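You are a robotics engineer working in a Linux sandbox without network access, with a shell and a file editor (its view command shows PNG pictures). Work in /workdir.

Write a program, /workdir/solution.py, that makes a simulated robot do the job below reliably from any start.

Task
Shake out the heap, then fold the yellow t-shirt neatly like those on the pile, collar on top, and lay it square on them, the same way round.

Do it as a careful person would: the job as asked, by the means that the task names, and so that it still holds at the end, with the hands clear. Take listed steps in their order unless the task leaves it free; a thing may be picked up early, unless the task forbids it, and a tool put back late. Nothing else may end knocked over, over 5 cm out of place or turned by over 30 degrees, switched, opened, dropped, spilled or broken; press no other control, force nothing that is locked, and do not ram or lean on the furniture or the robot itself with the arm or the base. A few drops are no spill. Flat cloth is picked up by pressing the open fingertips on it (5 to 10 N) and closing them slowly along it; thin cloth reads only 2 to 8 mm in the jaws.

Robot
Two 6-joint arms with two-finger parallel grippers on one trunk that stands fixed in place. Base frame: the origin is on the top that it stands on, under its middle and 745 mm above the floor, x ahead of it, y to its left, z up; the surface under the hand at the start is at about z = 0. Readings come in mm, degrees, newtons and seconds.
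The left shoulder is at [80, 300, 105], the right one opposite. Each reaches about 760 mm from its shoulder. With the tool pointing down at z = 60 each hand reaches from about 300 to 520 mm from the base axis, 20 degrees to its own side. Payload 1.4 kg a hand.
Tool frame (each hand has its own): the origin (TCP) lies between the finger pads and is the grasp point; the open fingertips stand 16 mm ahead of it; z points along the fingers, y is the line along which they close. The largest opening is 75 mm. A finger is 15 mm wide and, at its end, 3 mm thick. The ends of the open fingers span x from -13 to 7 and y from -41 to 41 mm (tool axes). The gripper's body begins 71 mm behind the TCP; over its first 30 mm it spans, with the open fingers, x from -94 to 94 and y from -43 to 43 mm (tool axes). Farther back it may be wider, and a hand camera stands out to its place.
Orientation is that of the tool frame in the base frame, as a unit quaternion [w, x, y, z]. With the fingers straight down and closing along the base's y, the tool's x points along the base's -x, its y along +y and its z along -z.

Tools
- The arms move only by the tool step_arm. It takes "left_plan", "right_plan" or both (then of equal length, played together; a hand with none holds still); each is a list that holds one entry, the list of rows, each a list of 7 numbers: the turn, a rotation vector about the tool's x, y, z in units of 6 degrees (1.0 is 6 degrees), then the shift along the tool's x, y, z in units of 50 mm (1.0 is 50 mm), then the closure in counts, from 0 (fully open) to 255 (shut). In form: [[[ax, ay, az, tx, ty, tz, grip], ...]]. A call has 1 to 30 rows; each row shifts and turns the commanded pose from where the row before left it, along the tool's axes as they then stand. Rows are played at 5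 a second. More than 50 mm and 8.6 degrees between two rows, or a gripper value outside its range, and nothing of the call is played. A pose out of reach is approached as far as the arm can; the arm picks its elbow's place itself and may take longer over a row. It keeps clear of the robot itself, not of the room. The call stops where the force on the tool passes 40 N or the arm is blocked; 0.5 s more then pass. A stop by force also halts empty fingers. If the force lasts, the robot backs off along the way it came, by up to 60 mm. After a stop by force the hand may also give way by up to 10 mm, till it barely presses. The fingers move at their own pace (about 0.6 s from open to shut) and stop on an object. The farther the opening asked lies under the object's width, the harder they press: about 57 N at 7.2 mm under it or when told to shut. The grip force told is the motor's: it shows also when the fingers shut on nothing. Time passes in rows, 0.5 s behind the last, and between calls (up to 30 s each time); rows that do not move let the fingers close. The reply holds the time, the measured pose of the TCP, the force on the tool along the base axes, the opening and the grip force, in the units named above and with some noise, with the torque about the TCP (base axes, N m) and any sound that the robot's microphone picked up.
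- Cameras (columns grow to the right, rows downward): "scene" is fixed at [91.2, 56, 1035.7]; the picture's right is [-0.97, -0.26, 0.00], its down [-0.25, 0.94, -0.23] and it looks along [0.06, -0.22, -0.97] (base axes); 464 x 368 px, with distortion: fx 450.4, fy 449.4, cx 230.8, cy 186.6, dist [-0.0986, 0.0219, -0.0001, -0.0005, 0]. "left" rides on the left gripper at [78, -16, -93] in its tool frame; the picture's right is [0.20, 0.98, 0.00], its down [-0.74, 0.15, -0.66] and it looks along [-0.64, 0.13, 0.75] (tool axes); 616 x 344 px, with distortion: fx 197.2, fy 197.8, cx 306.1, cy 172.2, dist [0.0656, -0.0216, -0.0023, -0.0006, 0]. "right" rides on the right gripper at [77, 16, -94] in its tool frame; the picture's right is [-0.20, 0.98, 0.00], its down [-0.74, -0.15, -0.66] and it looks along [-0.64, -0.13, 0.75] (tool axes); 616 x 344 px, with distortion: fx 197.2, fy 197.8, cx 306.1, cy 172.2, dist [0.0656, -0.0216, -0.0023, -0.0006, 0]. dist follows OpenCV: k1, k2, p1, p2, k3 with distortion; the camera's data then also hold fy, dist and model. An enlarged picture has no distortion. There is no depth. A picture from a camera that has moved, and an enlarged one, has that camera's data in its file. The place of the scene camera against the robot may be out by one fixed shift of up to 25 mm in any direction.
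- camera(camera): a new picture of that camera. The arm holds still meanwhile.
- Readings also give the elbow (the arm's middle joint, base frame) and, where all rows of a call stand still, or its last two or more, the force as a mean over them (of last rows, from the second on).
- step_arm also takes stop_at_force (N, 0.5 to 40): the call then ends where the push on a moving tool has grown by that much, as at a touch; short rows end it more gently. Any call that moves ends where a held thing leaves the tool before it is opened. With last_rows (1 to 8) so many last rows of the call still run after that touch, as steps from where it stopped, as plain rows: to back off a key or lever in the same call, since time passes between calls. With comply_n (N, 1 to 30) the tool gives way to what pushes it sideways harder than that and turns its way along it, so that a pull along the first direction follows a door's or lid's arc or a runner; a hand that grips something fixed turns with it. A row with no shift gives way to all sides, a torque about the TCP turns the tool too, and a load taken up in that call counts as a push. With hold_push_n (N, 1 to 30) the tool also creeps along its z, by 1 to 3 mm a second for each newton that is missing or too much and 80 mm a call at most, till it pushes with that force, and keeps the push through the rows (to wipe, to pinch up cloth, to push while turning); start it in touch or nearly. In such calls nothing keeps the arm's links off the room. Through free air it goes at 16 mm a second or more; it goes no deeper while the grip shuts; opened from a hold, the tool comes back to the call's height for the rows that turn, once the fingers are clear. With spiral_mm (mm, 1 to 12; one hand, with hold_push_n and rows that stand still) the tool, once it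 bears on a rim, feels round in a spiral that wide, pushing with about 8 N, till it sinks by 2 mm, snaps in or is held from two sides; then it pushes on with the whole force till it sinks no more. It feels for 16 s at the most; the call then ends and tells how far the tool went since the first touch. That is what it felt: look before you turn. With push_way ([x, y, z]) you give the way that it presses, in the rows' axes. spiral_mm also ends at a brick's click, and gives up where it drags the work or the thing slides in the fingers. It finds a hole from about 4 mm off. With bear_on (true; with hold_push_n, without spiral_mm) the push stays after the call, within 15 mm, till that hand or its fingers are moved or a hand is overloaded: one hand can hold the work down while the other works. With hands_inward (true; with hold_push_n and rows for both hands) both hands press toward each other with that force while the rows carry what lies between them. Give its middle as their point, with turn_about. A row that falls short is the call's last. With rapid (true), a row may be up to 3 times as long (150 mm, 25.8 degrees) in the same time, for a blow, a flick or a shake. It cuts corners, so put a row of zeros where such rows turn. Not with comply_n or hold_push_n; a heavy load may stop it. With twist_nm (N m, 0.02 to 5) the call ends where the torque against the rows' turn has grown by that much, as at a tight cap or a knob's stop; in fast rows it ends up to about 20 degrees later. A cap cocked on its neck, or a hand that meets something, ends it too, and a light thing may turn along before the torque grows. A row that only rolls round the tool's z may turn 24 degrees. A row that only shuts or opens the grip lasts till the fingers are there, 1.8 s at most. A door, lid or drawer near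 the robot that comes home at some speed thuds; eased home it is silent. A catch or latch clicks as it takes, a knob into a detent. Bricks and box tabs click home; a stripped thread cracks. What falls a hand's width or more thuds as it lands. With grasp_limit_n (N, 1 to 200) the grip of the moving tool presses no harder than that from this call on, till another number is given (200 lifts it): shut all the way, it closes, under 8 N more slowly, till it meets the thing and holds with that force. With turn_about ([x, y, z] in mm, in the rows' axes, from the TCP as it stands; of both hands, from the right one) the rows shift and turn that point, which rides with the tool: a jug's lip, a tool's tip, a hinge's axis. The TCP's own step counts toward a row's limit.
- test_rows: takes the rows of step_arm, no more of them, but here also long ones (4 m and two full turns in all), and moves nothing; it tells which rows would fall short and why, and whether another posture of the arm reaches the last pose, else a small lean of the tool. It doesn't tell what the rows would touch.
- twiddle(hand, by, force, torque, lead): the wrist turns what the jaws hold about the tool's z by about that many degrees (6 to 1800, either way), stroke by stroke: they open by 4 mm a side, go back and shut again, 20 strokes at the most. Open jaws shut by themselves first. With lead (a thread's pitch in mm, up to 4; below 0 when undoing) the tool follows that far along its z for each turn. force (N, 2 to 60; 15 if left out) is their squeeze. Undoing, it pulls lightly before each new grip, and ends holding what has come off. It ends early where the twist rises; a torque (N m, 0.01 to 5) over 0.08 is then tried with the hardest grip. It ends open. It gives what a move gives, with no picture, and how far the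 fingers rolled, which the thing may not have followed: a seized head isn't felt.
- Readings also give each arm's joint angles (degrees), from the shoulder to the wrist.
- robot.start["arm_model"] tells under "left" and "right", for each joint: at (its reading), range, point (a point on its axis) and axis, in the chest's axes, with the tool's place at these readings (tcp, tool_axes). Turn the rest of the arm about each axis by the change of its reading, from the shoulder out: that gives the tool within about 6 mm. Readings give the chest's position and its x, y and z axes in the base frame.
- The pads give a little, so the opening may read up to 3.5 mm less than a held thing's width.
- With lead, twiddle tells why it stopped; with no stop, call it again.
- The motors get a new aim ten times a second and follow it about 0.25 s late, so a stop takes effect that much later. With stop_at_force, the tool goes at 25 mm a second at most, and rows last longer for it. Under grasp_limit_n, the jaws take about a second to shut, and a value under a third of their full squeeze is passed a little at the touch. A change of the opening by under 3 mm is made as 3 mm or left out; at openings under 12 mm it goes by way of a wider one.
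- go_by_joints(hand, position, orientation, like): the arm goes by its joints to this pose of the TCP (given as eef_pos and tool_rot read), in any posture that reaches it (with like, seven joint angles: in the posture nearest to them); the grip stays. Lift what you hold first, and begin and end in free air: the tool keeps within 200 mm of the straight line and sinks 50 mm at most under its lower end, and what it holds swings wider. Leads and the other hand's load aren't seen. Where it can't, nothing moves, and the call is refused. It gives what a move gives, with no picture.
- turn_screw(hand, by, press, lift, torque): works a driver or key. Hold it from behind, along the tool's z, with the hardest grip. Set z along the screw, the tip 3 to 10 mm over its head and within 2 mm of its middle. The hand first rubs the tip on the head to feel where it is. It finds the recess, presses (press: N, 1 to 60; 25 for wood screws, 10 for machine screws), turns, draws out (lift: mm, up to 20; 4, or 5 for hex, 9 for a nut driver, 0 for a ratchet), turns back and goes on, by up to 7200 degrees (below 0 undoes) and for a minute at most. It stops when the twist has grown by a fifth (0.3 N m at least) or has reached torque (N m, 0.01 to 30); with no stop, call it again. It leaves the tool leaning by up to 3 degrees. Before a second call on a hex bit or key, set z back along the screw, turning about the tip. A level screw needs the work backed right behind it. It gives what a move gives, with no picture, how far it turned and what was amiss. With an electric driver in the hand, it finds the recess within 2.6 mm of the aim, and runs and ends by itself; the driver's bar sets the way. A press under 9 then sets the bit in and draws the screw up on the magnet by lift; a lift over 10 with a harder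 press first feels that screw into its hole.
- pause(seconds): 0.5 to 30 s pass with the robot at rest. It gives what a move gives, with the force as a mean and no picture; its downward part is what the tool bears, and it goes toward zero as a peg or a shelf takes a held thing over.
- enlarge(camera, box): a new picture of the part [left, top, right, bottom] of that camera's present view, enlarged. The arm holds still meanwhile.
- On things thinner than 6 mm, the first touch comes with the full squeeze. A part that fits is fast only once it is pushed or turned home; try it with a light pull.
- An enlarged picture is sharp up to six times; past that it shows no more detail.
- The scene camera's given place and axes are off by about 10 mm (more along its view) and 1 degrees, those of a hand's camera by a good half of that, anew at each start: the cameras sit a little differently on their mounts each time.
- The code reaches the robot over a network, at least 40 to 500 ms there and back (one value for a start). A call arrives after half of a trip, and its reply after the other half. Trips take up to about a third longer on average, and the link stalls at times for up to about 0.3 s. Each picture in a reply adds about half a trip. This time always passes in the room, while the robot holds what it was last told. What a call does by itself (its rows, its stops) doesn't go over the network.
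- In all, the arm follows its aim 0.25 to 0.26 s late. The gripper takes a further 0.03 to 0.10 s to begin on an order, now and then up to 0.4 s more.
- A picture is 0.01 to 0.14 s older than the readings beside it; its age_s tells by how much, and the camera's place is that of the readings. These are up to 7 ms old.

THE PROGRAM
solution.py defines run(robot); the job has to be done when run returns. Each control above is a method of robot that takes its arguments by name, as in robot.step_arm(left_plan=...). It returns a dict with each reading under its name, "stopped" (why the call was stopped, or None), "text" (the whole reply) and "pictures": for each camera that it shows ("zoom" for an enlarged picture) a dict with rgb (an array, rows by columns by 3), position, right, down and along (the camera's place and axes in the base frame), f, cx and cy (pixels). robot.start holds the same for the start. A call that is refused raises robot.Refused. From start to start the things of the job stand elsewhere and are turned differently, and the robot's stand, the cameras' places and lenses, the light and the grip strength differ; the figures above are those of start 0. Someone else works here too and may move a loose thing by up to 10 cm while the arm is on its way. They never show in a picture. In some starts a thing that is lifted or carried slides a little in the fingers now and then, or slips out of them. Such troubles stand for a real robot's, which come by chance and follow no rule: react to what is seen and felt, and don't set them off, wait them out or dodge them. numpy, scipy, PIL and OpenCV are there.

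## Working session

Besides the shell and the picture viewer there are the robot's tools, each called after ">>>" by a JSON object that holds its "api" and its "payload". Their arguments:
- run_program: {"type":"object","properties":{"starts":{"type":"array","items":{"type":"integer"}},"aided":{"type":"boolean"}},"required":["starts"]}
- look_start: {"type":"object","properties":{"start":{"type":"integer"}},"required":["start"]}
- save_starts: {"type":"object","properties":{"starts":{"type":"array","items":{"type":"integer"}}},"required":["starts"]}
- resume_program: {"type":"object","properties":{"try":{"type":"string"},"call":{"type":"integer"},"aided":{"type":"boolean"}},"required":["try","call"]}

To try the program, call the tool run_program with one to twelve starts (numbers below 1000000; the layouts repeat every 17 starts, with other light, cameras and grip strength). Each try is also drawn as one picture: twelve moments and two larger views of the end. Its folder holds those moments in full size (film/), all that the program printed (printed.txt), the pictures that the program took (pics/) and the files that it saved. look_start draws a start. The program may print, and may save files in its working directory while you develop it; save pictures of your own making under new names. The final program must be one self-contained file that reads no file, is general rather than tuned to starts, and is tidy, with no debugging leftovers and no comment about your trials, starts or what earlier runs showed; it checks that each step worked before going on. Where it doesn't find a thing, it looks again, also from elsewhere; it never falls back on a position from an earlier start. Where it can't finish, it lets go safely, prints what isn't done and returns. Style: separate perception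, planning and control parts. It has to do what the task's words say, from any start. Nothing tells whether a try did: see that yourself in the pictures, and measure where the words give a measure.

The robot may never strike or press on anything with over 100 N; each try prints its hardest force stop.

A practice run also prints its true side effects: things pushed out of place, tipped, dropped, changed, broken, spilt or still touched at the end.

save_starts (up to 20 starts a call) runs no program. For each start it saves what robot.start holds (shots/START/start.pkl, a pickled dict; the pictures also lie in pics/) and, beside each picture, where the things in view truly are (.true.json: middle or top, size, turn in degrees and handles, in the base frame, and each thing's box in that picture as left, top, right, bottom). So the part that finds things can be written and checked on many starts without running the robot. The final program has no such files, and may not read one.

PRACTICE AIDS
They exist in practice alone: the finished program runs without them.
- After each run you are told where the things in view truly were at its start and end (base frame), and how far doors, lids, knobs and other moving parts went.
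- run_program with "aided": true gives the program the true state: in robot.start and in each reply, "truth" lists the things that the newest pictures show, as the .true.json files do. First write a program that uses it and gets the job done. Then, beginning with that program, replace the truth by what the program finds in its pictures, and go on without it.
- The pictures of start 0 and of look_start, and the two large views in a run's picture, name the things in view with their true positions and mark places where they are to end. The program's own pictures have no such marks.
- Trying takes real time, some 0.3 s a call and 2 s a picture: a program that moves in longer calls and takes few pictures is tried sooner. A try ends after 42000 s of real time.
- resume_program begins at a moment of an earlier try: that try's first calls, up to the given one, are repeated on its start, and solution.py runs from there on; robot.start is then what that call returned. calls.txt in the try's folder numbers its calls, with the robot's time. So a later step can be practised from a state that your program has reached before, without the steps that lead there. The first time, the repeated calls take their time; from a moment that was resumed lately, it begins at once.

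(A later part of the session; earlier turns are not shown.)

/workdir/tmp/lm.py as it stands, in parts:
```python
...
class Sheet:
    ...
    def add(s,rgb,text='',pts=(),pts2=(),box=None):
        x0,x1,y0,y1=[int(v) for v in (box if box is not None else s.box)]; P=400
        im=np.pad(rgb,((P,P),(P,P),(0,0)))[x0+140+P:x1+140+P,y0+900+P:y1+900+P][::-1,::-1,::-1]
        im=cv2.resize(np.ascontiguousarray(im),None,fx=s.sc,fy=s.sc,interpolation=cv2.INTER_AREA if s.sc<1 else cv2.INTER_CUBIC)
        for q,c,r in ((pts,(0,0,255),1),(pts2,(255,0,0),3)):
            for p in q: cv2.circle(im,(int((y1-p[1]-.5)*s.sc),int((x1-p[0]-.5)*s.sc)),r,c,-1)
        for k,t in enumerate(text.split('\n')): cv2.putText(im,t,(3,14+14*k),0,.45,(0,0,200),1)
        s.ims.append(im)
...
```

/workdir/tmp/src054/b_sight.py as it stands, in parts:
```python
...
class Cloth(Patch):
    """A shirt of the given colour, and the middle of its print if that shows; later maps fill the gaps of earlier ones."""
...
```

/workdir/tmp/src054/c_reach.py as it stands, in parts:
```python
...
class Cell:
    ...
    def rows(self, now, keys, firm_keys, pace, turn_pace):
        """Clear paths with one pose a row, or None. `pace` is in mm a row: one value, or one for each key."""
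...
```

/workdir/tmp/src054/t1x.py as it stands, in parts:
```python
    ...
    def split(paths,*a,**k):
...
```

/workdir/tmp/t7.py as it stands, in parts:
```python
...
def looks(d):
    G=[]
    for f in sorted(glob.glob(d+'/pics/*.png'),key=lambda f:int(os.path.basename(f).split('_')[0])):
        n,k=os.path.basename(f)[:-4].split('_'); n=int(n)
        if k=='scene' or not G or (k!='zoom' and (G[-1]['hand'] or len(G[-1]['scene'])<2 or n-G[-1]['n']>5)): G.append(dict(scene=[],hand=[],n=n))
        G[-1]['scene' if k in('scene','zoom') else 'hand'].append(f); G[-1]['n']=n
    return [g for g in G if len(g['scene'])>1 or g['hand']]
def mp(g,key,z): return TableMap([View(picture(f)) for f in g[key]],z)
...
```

```bash
cd /workdir; cat src/f_station.py
```

```text
from d_calib import *
from e_arms import *
from i_plans import *
# =============================================================================
# Control: looking and calibrating
# =============================================================================

GLANCES = ((380, 320, 90, 40), (360, 310, 105, 45), (380, 280, 45, 20))
SPOTS = ((385, 250, None), (370, 250, -90), (460, 240, 0), (470, 180, None), (430, 110, 80), (480, -40, -40),
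         (320, -130, 30), (270, 30, -20), (380, 20, -90))


class Station:
    """The robot's senses and its basic moves."""

    def __init__(self, robot):
        self.robot = robot
        self.arms = Arms(robot)
        self.cell = self.arms.cell
        self.calibration = Calibration(View(robot.start["pictures"]["scene"]))

    def travel(self, targets, height=130.0, opening=None):
        """Brings empty hands to new poses over the top of what lies on the table."""
        for more in (0.0, 60.0):
            legs = self.cell.route(self.arms.now, targets, height + more)
            if legs is None:
                break
            with contextlib.suppress(Bumped):
                return self.arms.follow(legs, opening)
        raise NoWay(f"no clear path for the {' and '.join(targets)} hand")

    def rise(self, hands, height=60.0):
        """Moves the hands straight up, or down if the height is below 0, as far as there is room."""
        for share in (1.0, 0.6, 0.3):
            with contextlib.suppress(NoWay):
                return self.arms.move({hand: [self.arms.now[hand] + share * height * UP] for hand in hands}, pace=20.0)

    def park(self, hands=tuple(SIDE)):
        away = {hand: park_pose(hand) for hand in hands if abs(self.arms.now[hand] - park_pose(hand)).max() > 25}
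        if away:
            self.travel(away)

    def stand_clear(self, hand):
        """Takes both hands away from the pile while it stands before this one."""
        self.travel({hand: pose([300, 480 * SIDE[hand]], 170, 40 * SIDE[hand], 20), OTHER[hand]: park_pose(OTHER[hand])}, 170)

    def withdraw(self):
        self.travel({hand: park_pose(hand) + 100 * (side == self.cell.open_side) * UP for hand, side in SIDE.items()}, 170,
                    dict.fromkeys(SIDE, OPEN))

    def other_arm(self, hand):
        return self.cell.obstacle(OTHER[hand], self.arms.now[OTHER[hand]])

    def picture(self, camera):
        return self.robot.camera(camera=camera)["pictures"][camera]

    def scene(self):
        return self.calibration.scene_view(self.picture("scene"))

    def zoom(self, scene, middle, scale):
        half = scene.size / scale / 2
        middle = np.clip(middle, half, scene.size - half)
        box = [int(round(v)) for v in (*(middle - half), *(middle + half))]
        return self.calibration.scene_view(self.robot.enlarge(camera="scene", box=box)["pictures"]["zoom"])

    def hand_view(self, hand):
        return self.calibration.hand_view(self.picture(hand), hand, self.arms.read(hand), self.arms.gap(hand))

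    def view_from_above(self, hand, point, radius=PILE_RADIUS):
        for target in viewing_poses(self.cell, hand, point, radius, self.other_arm(hand)):
            with contextlib.suppress(NoWay):
                self.travel({hand: target}, 190, {hand: SHUT})
                return self.hand_view(hand)
        raise NoWay("the hand's camera cannot get over what it should see")

    def scene_map(self, colour, z, scale=3.2):
        """The level z, from the scene picture and enlarged tiles of the shirt of that colour."""
        scene = self.scene()
        pixels = scene.pixels(at_height(Cloth([TableMap([scene], z)], colour).outline, z))
        low, high = np.maximum(pixels.min(0) - 6, 0), np.minimum(pixels.max(0) + 6, scene.size)
        counts = np.ceil((high - low) / (scene.size / scale - 3)).astype(int)
        tiles = [self.zoom(scene, low + (high - low) * (np.array(tile) + 0.5) / counts, scale) for tile in np.ndindex(*counts)]
        return TableMap([scene, *tiles], z)

    def look(self, z=4.0):
        """The yellow shirt on the table; a hand's camera shows what the scene camera's view cuts off."""
        self.park()
        maps = [self.scene_map(yellow, z)]
        cloth = Cloth(maps)
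        for _ in range(2):
            cut = cloth.outline[largest_patch(~lookup(cloth.seen, cloth.outline))]
            if len(cut) < 25:
                break
            point = cut.mean(0) + 30 * unit(cut.mean(0) - cloth.centre)
            hand = "left" if point[1] + 100 * self.cell.open_side > 0 else "right"
            with contextlib.suppress(NoWay):
                maps.append(TableMap([self.view_from_above(hand, point, 70.0)], z))
                cloth = Cloth(maps)
                self.park()
        return cloth

    def look_at_pile(self, hand, place, colour, z):
        """The top shirt of the pile near a place; that hand's camera shows what the scene camera cannot."""
        maps, rim = [], place + PILE_RADIUS * direction(np.arange(0, 360, 30)).T
        if abs(place[1]) < 380:
            with contextlib.suppress(Setback):
                self.stand_clear(hand)
                maps.append(self.scene_map(colour, z))
        if not maps or not lookup(maps[0].seen, rim).all():
            maps.append(TableMap([self.view_from_above(hand, place)], z))
        return Cloth(maps, colour)

    def spot_pile(self):
        """Glances to both sides with the hand cameras; gives the hand on the pile's side and about where the pile is."""
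        for x, y, spin, way in GLANCES:
            self.travel({hand: np.array([x, y * side, 150, spin * side, *(60 * direction(way * side))])
                         for hand, side in SIDE.items()})
            found = {hand: patch_in(View(self.picture(hand)), pink, PILE_TOP + 20) for hand in SIDE}
            self.robot.note('spotted', found)  # DEV
            hand = max(found, key=lambda hand: found[hand][0])
            if found[hand][0] > 3000:
                way = found[hand][1] - foot(hand)
                return hand, foot(hand) + np.clip(np.linalg.norm(way), 300, 400) * unit(way)
        raise Setback("the pile is nowhere to be seen")

    def touch_table(self, hand):
        """Lowers the shut fingers until they meet the table."""
        above = self.arms.now[hand] - (tips_of(self.arms.now[hand])[2] - 34) * UP
        if self.arms.now[hand][2] > above[2] + 10:
            self.arms.move({hand: [above]}, pace=20.0, firm=[0])
        self.arms.play({hand: above - np.linspace(0, tips_of(above)[2] + 16, 12)[:, None] * UP}, stop_at_force=6)
        tcp, axes = self.arms.read(hand)
        if self.arms.reading["stopped"] and tcp[2] + FINGERTIP * axes[2, 2] < 30:
            self.calibration.add_touch(hand, (tcp, axes))

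    def sight_fingertips(self, hand, scene):
        tool, tip = self.arms.read(hand), tips_of(self.arms.now[hand])
        if scene.shows(tip, 4):
            zoom = self.zoom(scene, scene.pixels(tip), 4.5)
            pixel = find_fingertips(zoom, *tool)
            if pixel is not None:
                self.calibration.add_sighting(hand, tool, zoom.rays(pixel)[0])

    def calibrate(self, pile):
        """Shows the fingertips to the scene camera and touches the table with them, clear of shirt and pile."""
        self.park()
        scene = self.scene()
        cloth = Cloth([TableMap([scene])])
        for hand, side in SIDE.items():
            for x, y, way in SPOTS:
                spot = np.array([x, y * side])
                bare = lookup(cloth.inside, spot) < -85
                tip = np.array([*spot, (36.0 if way is None else 70.0) if bare else 150.0])
                if way is None:
                    target = on_tips(pose(spot, tip[2], bearing(spot - foot(hand)), 6.0)) if bare else None
                else:
                    target = showing_pose(self.cell, hand, tip, way * side, scene.position, self.other_arm(hand))
                if target is None:
                    continue
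                balls = self.cell.obstacle(hand, target)[0]
                over = np.maximum(lookup(cloth.inside, balls) + 30, PILE_RADIUS - np.linalg.norm(balls[:, :2] - pile, axis=1))
                if bare and ((balls[:, 2] - BALL_RADII < 100) & (over + BALL_RADII > 0))[:-1].any():
                    bare, target = False, target + (150.0 - tip[2]) * UP
                with contextlib.suppress(Setback):
                    self.travel({hand: target}, opening={hand: SHUT})
                    if way is not None:
                        self.sight_fingertips(hand, scene)
                    if bare:
                        self.touch_table(hand)
            self.park([hand])
        self.calibration.fit()
        self.arms.set_offsets(self.calibration.offsets)

    def survey(self, cloth, frame, count):
        """Betters the calibration by looking at the shirt's flat edge with the hands' cameras."""
        points, outward = flat_edge(cloth, frame)
        if len(points) < 25:
            return
        shots = {hand: [] for hand in SIDE}
        for hand in SIDE:
            for target in survey_poses(self.cell, hand, self.arms.now, points, outward, count):
                with contextlib.suppress(NoWay):
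                    self.travel({hand: target}, 90, {hand: OPEN})
                    shots[hand].append((self.arms.read(hand), self.picture(hand)))
            self.park([hand])
        self.calibration.add_survey(shots, points, outward)
        self.arms.set_offsets(self.calibration.offsets)
        self.robot.keep('state', self.cell.offsets, self.calibration.values)  # DEV
        self.robot.note('survey', [len(e) for e in self.calibration.evidence.values()], self.calibration.values * Calibration.SPREAD)  # DEV
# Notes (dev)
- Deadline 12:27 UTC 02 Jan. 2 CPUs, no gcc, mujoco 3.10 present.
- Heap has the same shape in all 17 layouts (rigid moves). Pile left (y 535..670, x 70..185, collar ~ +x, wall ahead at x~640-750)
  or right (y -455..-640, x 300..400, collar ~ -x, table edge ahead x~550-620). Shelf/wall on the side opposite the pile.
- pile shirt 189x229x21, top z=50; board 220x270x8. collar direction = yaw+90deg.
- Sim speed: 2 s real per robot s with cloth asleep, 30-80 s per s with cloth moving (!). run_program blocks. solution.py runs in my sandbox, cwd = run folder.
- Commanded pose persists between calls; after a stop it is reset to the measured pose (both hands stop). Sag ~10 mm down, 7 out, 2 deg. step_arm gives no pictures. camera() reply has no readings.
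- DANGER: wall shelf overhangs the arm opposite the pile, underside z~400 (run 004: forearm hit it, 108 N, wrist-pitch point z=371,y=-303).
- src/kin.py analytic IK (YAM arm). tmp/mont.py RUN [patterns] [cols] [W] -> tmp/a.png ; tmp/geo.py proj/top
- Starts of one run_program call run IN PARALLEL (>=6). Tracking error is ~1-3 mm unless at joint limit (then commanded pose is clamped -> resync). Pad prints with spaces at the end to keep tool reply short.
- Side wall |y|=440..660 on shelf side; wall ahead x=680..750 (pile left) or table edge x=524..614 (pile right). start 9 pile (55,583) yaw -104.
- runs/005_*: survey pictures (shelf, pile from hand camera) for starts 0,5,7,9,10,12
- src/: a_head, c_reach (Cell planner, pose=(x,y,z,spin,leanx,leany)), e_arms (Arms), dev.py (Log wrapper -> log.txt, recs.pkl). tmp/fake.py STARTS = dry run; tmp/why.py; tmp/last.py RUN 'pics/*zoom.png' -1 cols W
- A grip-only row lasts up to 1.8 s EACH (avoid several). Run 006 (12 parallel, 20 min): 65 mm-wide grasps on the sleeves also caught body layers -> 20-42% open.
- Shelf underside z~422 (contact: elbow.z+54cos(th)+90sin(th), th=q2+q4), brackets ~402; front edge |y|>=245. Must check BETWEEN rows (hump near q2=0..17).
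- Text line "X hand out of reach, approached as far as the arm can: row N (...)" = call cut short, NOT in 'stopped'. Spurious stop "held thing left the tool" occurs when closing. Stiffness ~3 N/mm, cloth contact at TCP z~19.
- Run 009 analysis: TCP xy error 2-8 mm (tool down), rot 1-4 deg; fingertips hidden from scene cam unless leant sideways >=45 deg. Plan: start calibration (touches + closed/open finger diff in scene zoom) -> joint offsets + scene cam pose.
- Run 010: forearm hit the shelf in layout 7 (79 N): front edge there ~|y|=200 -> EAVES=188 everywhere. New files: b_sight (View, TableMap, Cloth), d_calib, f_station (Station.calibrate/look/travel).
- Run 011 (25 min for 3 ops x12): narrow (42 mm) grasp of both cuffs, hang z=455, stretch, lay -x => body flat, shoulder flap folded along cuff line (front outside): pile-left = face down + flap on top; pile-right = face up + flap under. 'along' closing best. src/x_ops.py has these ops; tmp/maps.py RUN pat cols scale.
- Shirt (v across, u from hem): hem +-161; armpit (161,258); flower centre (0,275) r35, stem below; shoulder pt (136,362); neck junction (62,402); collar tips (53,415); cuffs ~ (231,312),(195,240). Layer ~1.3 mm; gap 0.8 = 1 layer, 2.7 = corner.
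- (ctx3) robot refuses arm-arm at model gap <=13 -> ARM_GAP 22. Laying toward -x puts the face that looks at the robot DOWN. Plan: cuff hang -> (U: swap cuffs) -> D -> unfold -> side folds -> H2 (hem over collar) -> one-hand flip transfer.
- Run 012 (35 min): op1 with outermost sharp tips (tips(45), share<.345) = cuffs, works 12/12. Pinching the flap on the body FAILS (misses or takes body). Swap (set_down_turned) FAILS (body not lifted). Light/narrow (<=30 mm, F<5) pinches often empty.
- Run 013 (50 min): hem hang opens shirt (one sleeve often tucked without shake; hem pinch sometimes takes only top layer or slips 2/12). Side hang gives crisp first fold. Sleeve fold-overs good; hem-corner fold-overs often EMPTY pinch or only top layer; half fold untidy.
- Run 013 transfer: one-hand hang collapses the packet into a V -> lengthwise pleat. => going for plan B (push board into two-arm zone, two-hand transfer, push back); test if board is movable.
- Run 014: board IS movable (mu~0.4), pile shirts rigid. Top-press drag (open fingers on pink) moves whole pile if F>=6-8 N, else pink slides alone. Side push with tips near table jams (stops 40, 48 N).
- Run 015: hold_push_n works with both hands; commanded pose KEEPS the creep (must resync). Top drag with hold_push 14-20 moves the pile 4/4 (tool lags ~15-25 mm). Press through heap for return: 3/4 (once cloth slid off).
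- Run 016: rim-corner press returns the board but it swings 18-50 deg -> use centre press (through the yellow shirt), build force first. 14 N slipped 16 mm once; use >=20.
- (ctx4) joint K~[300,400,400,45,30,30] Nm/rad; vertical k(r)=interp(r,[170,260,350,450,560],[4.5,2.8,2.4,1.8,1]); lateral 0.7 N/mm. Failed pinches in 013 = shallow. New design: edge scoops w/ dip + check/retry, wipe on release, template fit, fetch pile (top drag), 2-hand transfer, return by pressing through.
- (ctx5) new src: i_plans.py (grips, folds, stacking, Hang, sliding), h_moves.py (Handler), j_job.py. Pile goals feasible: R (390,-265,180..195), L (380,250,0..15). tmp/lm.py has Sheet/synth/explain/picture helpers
< truncated lines 219-229 >
```

```bash
cd /workdir/tmp; cat > t8.py <<'E'
# t8.py RUN starts : every look of the tidy build at the shirt on the table (from the last survey on)
from t7 import *
run=sys.argv[1]; rows=[]; sc=float(sys.argv[3]) if len(sys.argv)>3 else .62
for s in sys.argv[2].split(','):
    d=f'/workdir/runs/{run}_start{s}'; A=looks(d)
    idx=[i for i,g in enumerate(A) if g['scene']]
    first=max(j for i,j in zip(idx,idx[1:]) if j-i>8)
    G=[A[i] for i in idx if i>=first]
    S=Sheet(sc,(150,640,-300,260))
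    for g in G[:-4]:
        maps=[mp(g,'scene',6.)]+([mp(g,'hand',6.)] if g['hand'] else [])
        S.add(Cloth(maps).rgb,f"{s} {g['n']}")
    rows.append(S.ims)
n=max(map(len,rows))
cv2.imwrite('a.png',np.vstack([np.hstack(r+[r[0]*0]*(n-len(r))) for r in rows]))
E
python t8.py 054 281,286,288,292,293,295 .56
```

```text
(no output)
```

View /workdir/tmp/a.png

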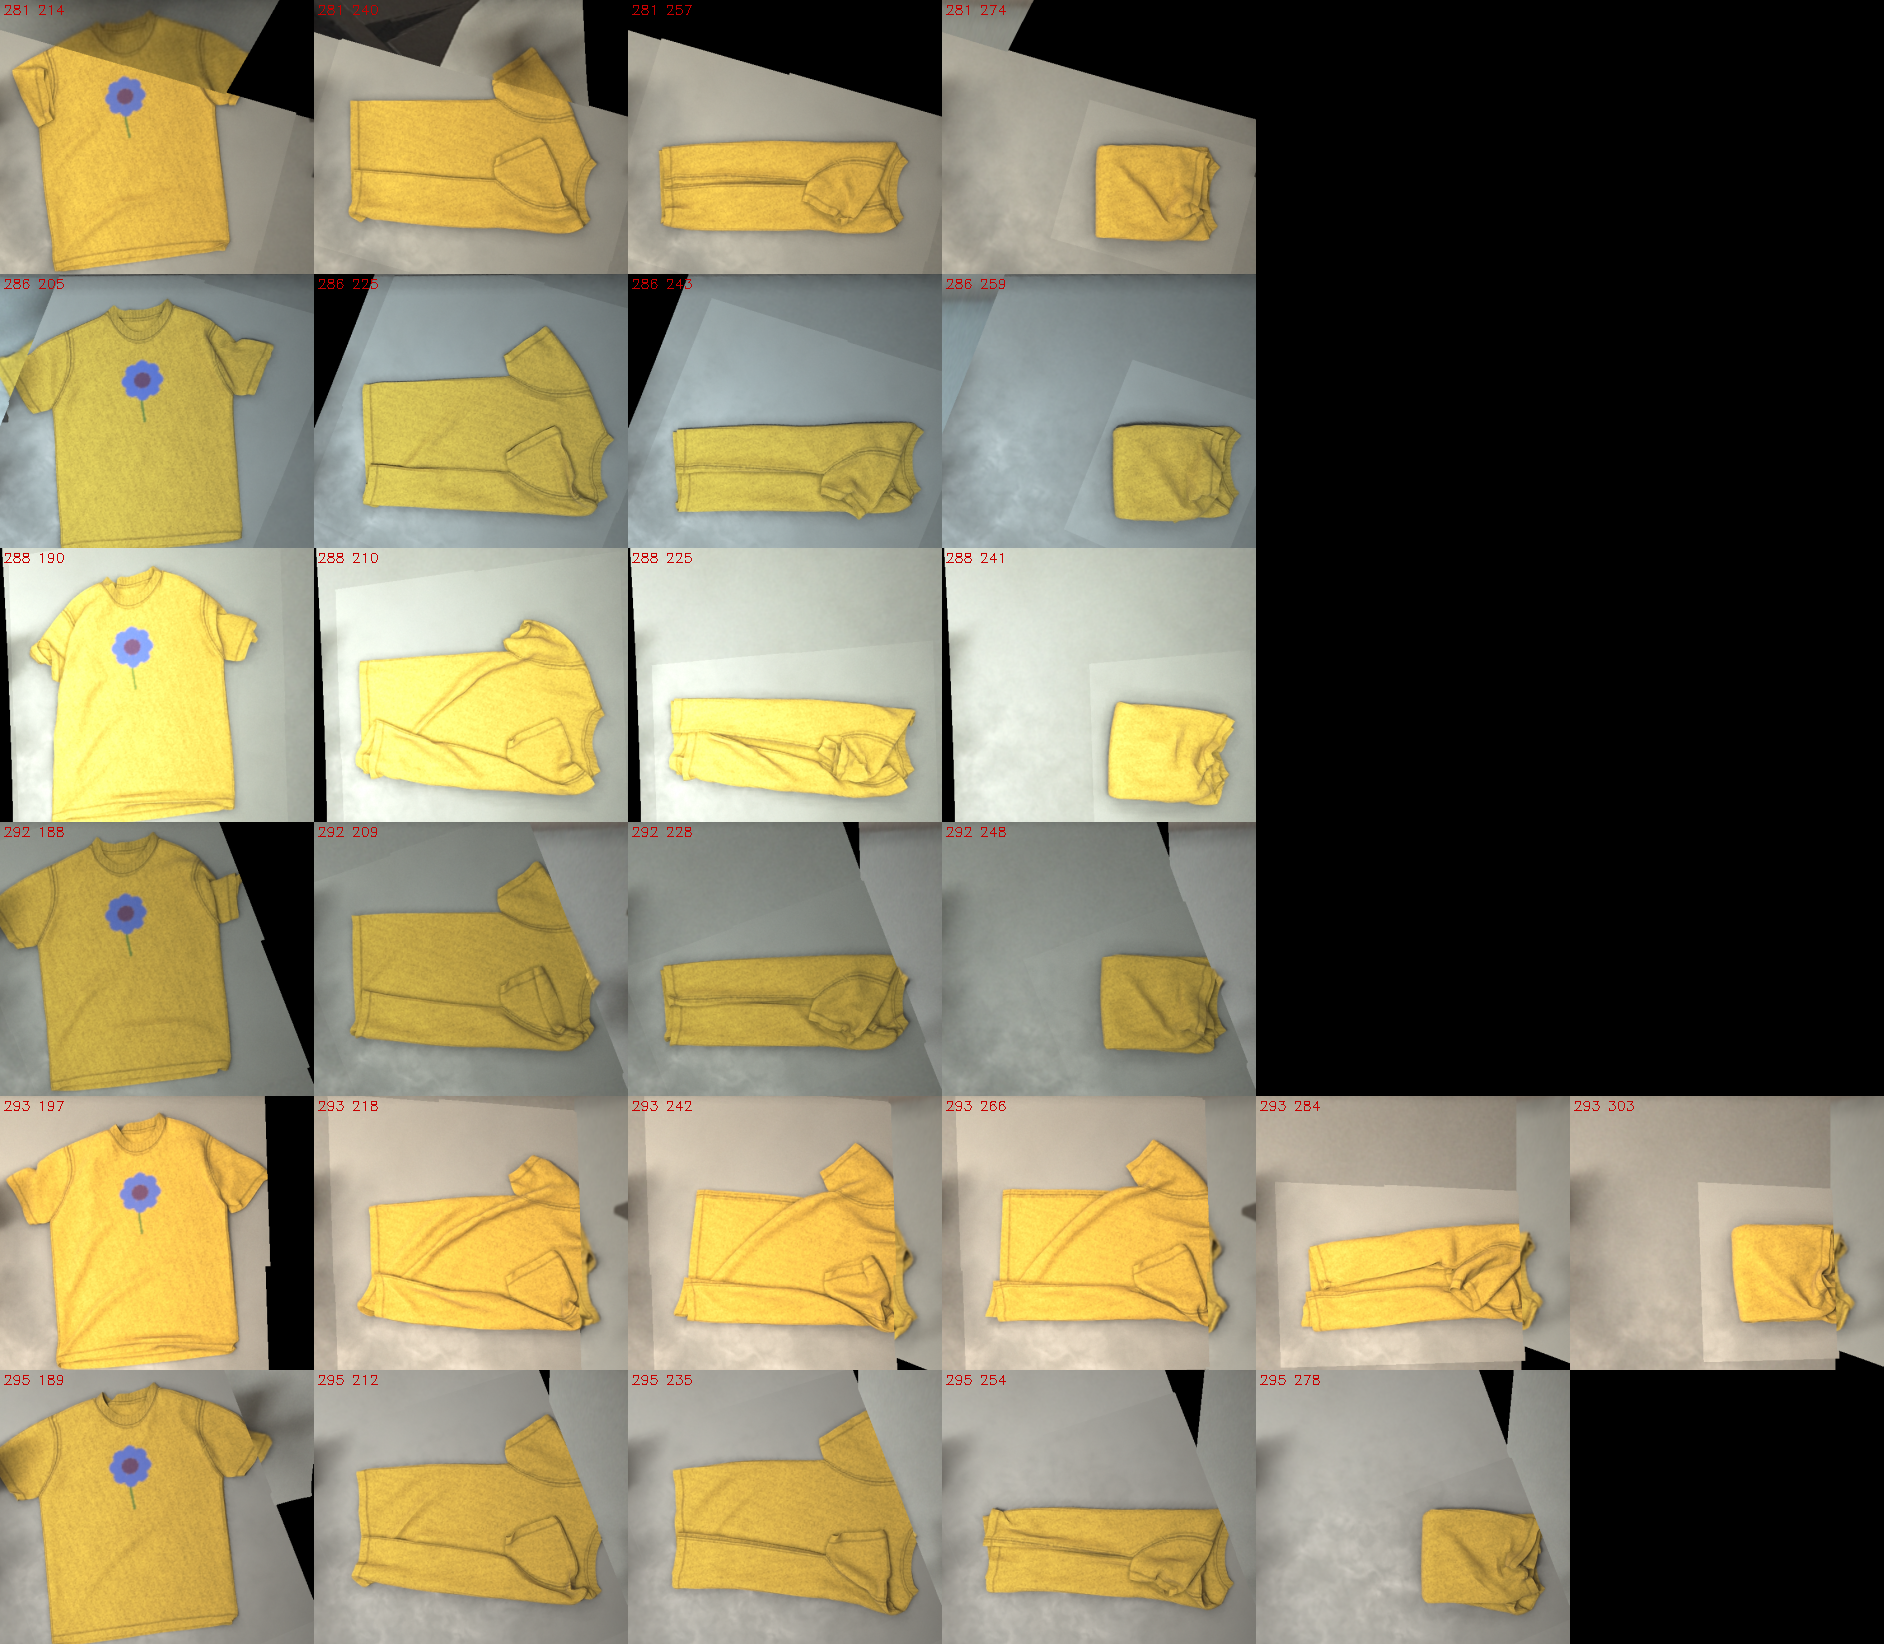

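```bash
cd /workdir/tmp; ls ../runs | sed 's/_.*//' | sort | uniq -c | tail -22 | tr '\n' ' '; ls ../runs/053_start275 | head -60; grep -n "pinched\|located" ../runs/053_start275/log.txt | head -40
```

```text
      1 033       1 034       1 035       1 036      12 037      12 038       1 039      12 040       1 041      12 042      12 043      12 044      12 045      12 046       1 047       1 048       1 049       1 050       1 051      12 052      12 053      12 054 calls.txt
film.png
keep.pkl
log.txt
map_042_pile.png
map_046_heap.png
map_065_cuff.png
map_108_cuff.png
map_128_hem.png
map_166_hem.png
map_180_p2.png
map_193_sidehang.png
map_206_p3.png
map_219_side.png
map_231_p4.png
map_242_half.png
map_244_pile.png
map_258_pile.png
map_273_p5.png
map_280_top.png
map_302_back.png
map_317_back.png
map_332_back.png
map_346_back.png
maps.pkl
printed.txt
probe_2_held_left.jpg
probe_2_held_right.jpg
probe_2_opened_left.jpg
probe_2_opened_right.jpg
probe_2_pinched_left.jpg
probe_2_pinched_right.jpg
probe_3_held_left.jpg
probe_3_held_right.jpg
probe_3_opened_left.jpg
probe_3_opened_right.jpg
probe_3_pinched_left.jpg
probe_3_pinched_right.jpg
probe_4_held_left.jpg
probe_4_held_right.jpg
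probe_4_opened_left.jpg
probe_4_opened_right.jpg
probe_4_pinched_left.jpg
probe_4_pinched_right.jpg
probe_5_held_left.jpg
probe_5_held_right.jpg
probe_5_opened_left.jpg
probe_5_opened_right.jpg
probe_5_pinched_left.jpg
probe_5_pinched_right.jpg
probe_5_pushed_left.jpg
probe_5_pushed_right.jpg
probe_6_above.jpg
probe_6_home.jpg
recs.pkl
solution.py
57:# pinched left Grip 42 lag -8.9 gap 2.5 [8.8 1.3 3.2]
58:# pinched right Grip 42 lag -5.4 gap 2.3 [-4.5  3.6  2.6]
74:# located cuff [509.9  60.9] -175.9 0.81 103157.0
119:# located cuff [509.5  64.8] -175.5 0.96 103141.0
130:# pinched left Scoop 37 lag 4.6 gap 2.9 [4.  3.1 0.4]
131:# pinched right Scoop 37 lag 5.4 gap 2.1 [ 5.7  3.7 -1.6]
147:# located hem [154.    8.2] 1.4 0.92 146298.0
187:# located hem [152.2   7.5] 1.4 0.92 147045.0
197:# pinched left Scoop 32 lag 1.7 gap 1.9 [-2.   1.6  1.9]
198:# pinched right Grip 42 lag 3.6 gap 2.5 [9.1 9.3 0.1]
221:# located sidehang [317.4 187.4] -93.1 0.93 102633.0
232:# pinched right Scoop 38 lag 4.3 gap 2.3 [ 5.3  1.9 -2.6]
233:# pinched left Scoop 38 lag 6.0 gap 2.5 [ 6.1  1.1 -1.8]
255:# located side [304. 191.] -91.1 0.99 68247.0
265:# pinched left SlantScoop 47 lag -1.1 gap 4.0 [-2.3  2.3  1.3]
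266:# pinched right SlantScoop 53 lag 1.8 gap 4.0 [-3.8 -2.   5.9]
286:# located half [306.3 183.1] -93.3 0.94 34805.0
320:# pinched left Scoop 48 lag -9.5 gap 6.3 [ 7.5 -8.8  8.3]
321:# pinched right Scoop 48 lag -4.1 gap 7.3 [-10.9   1.6   0.6]
```

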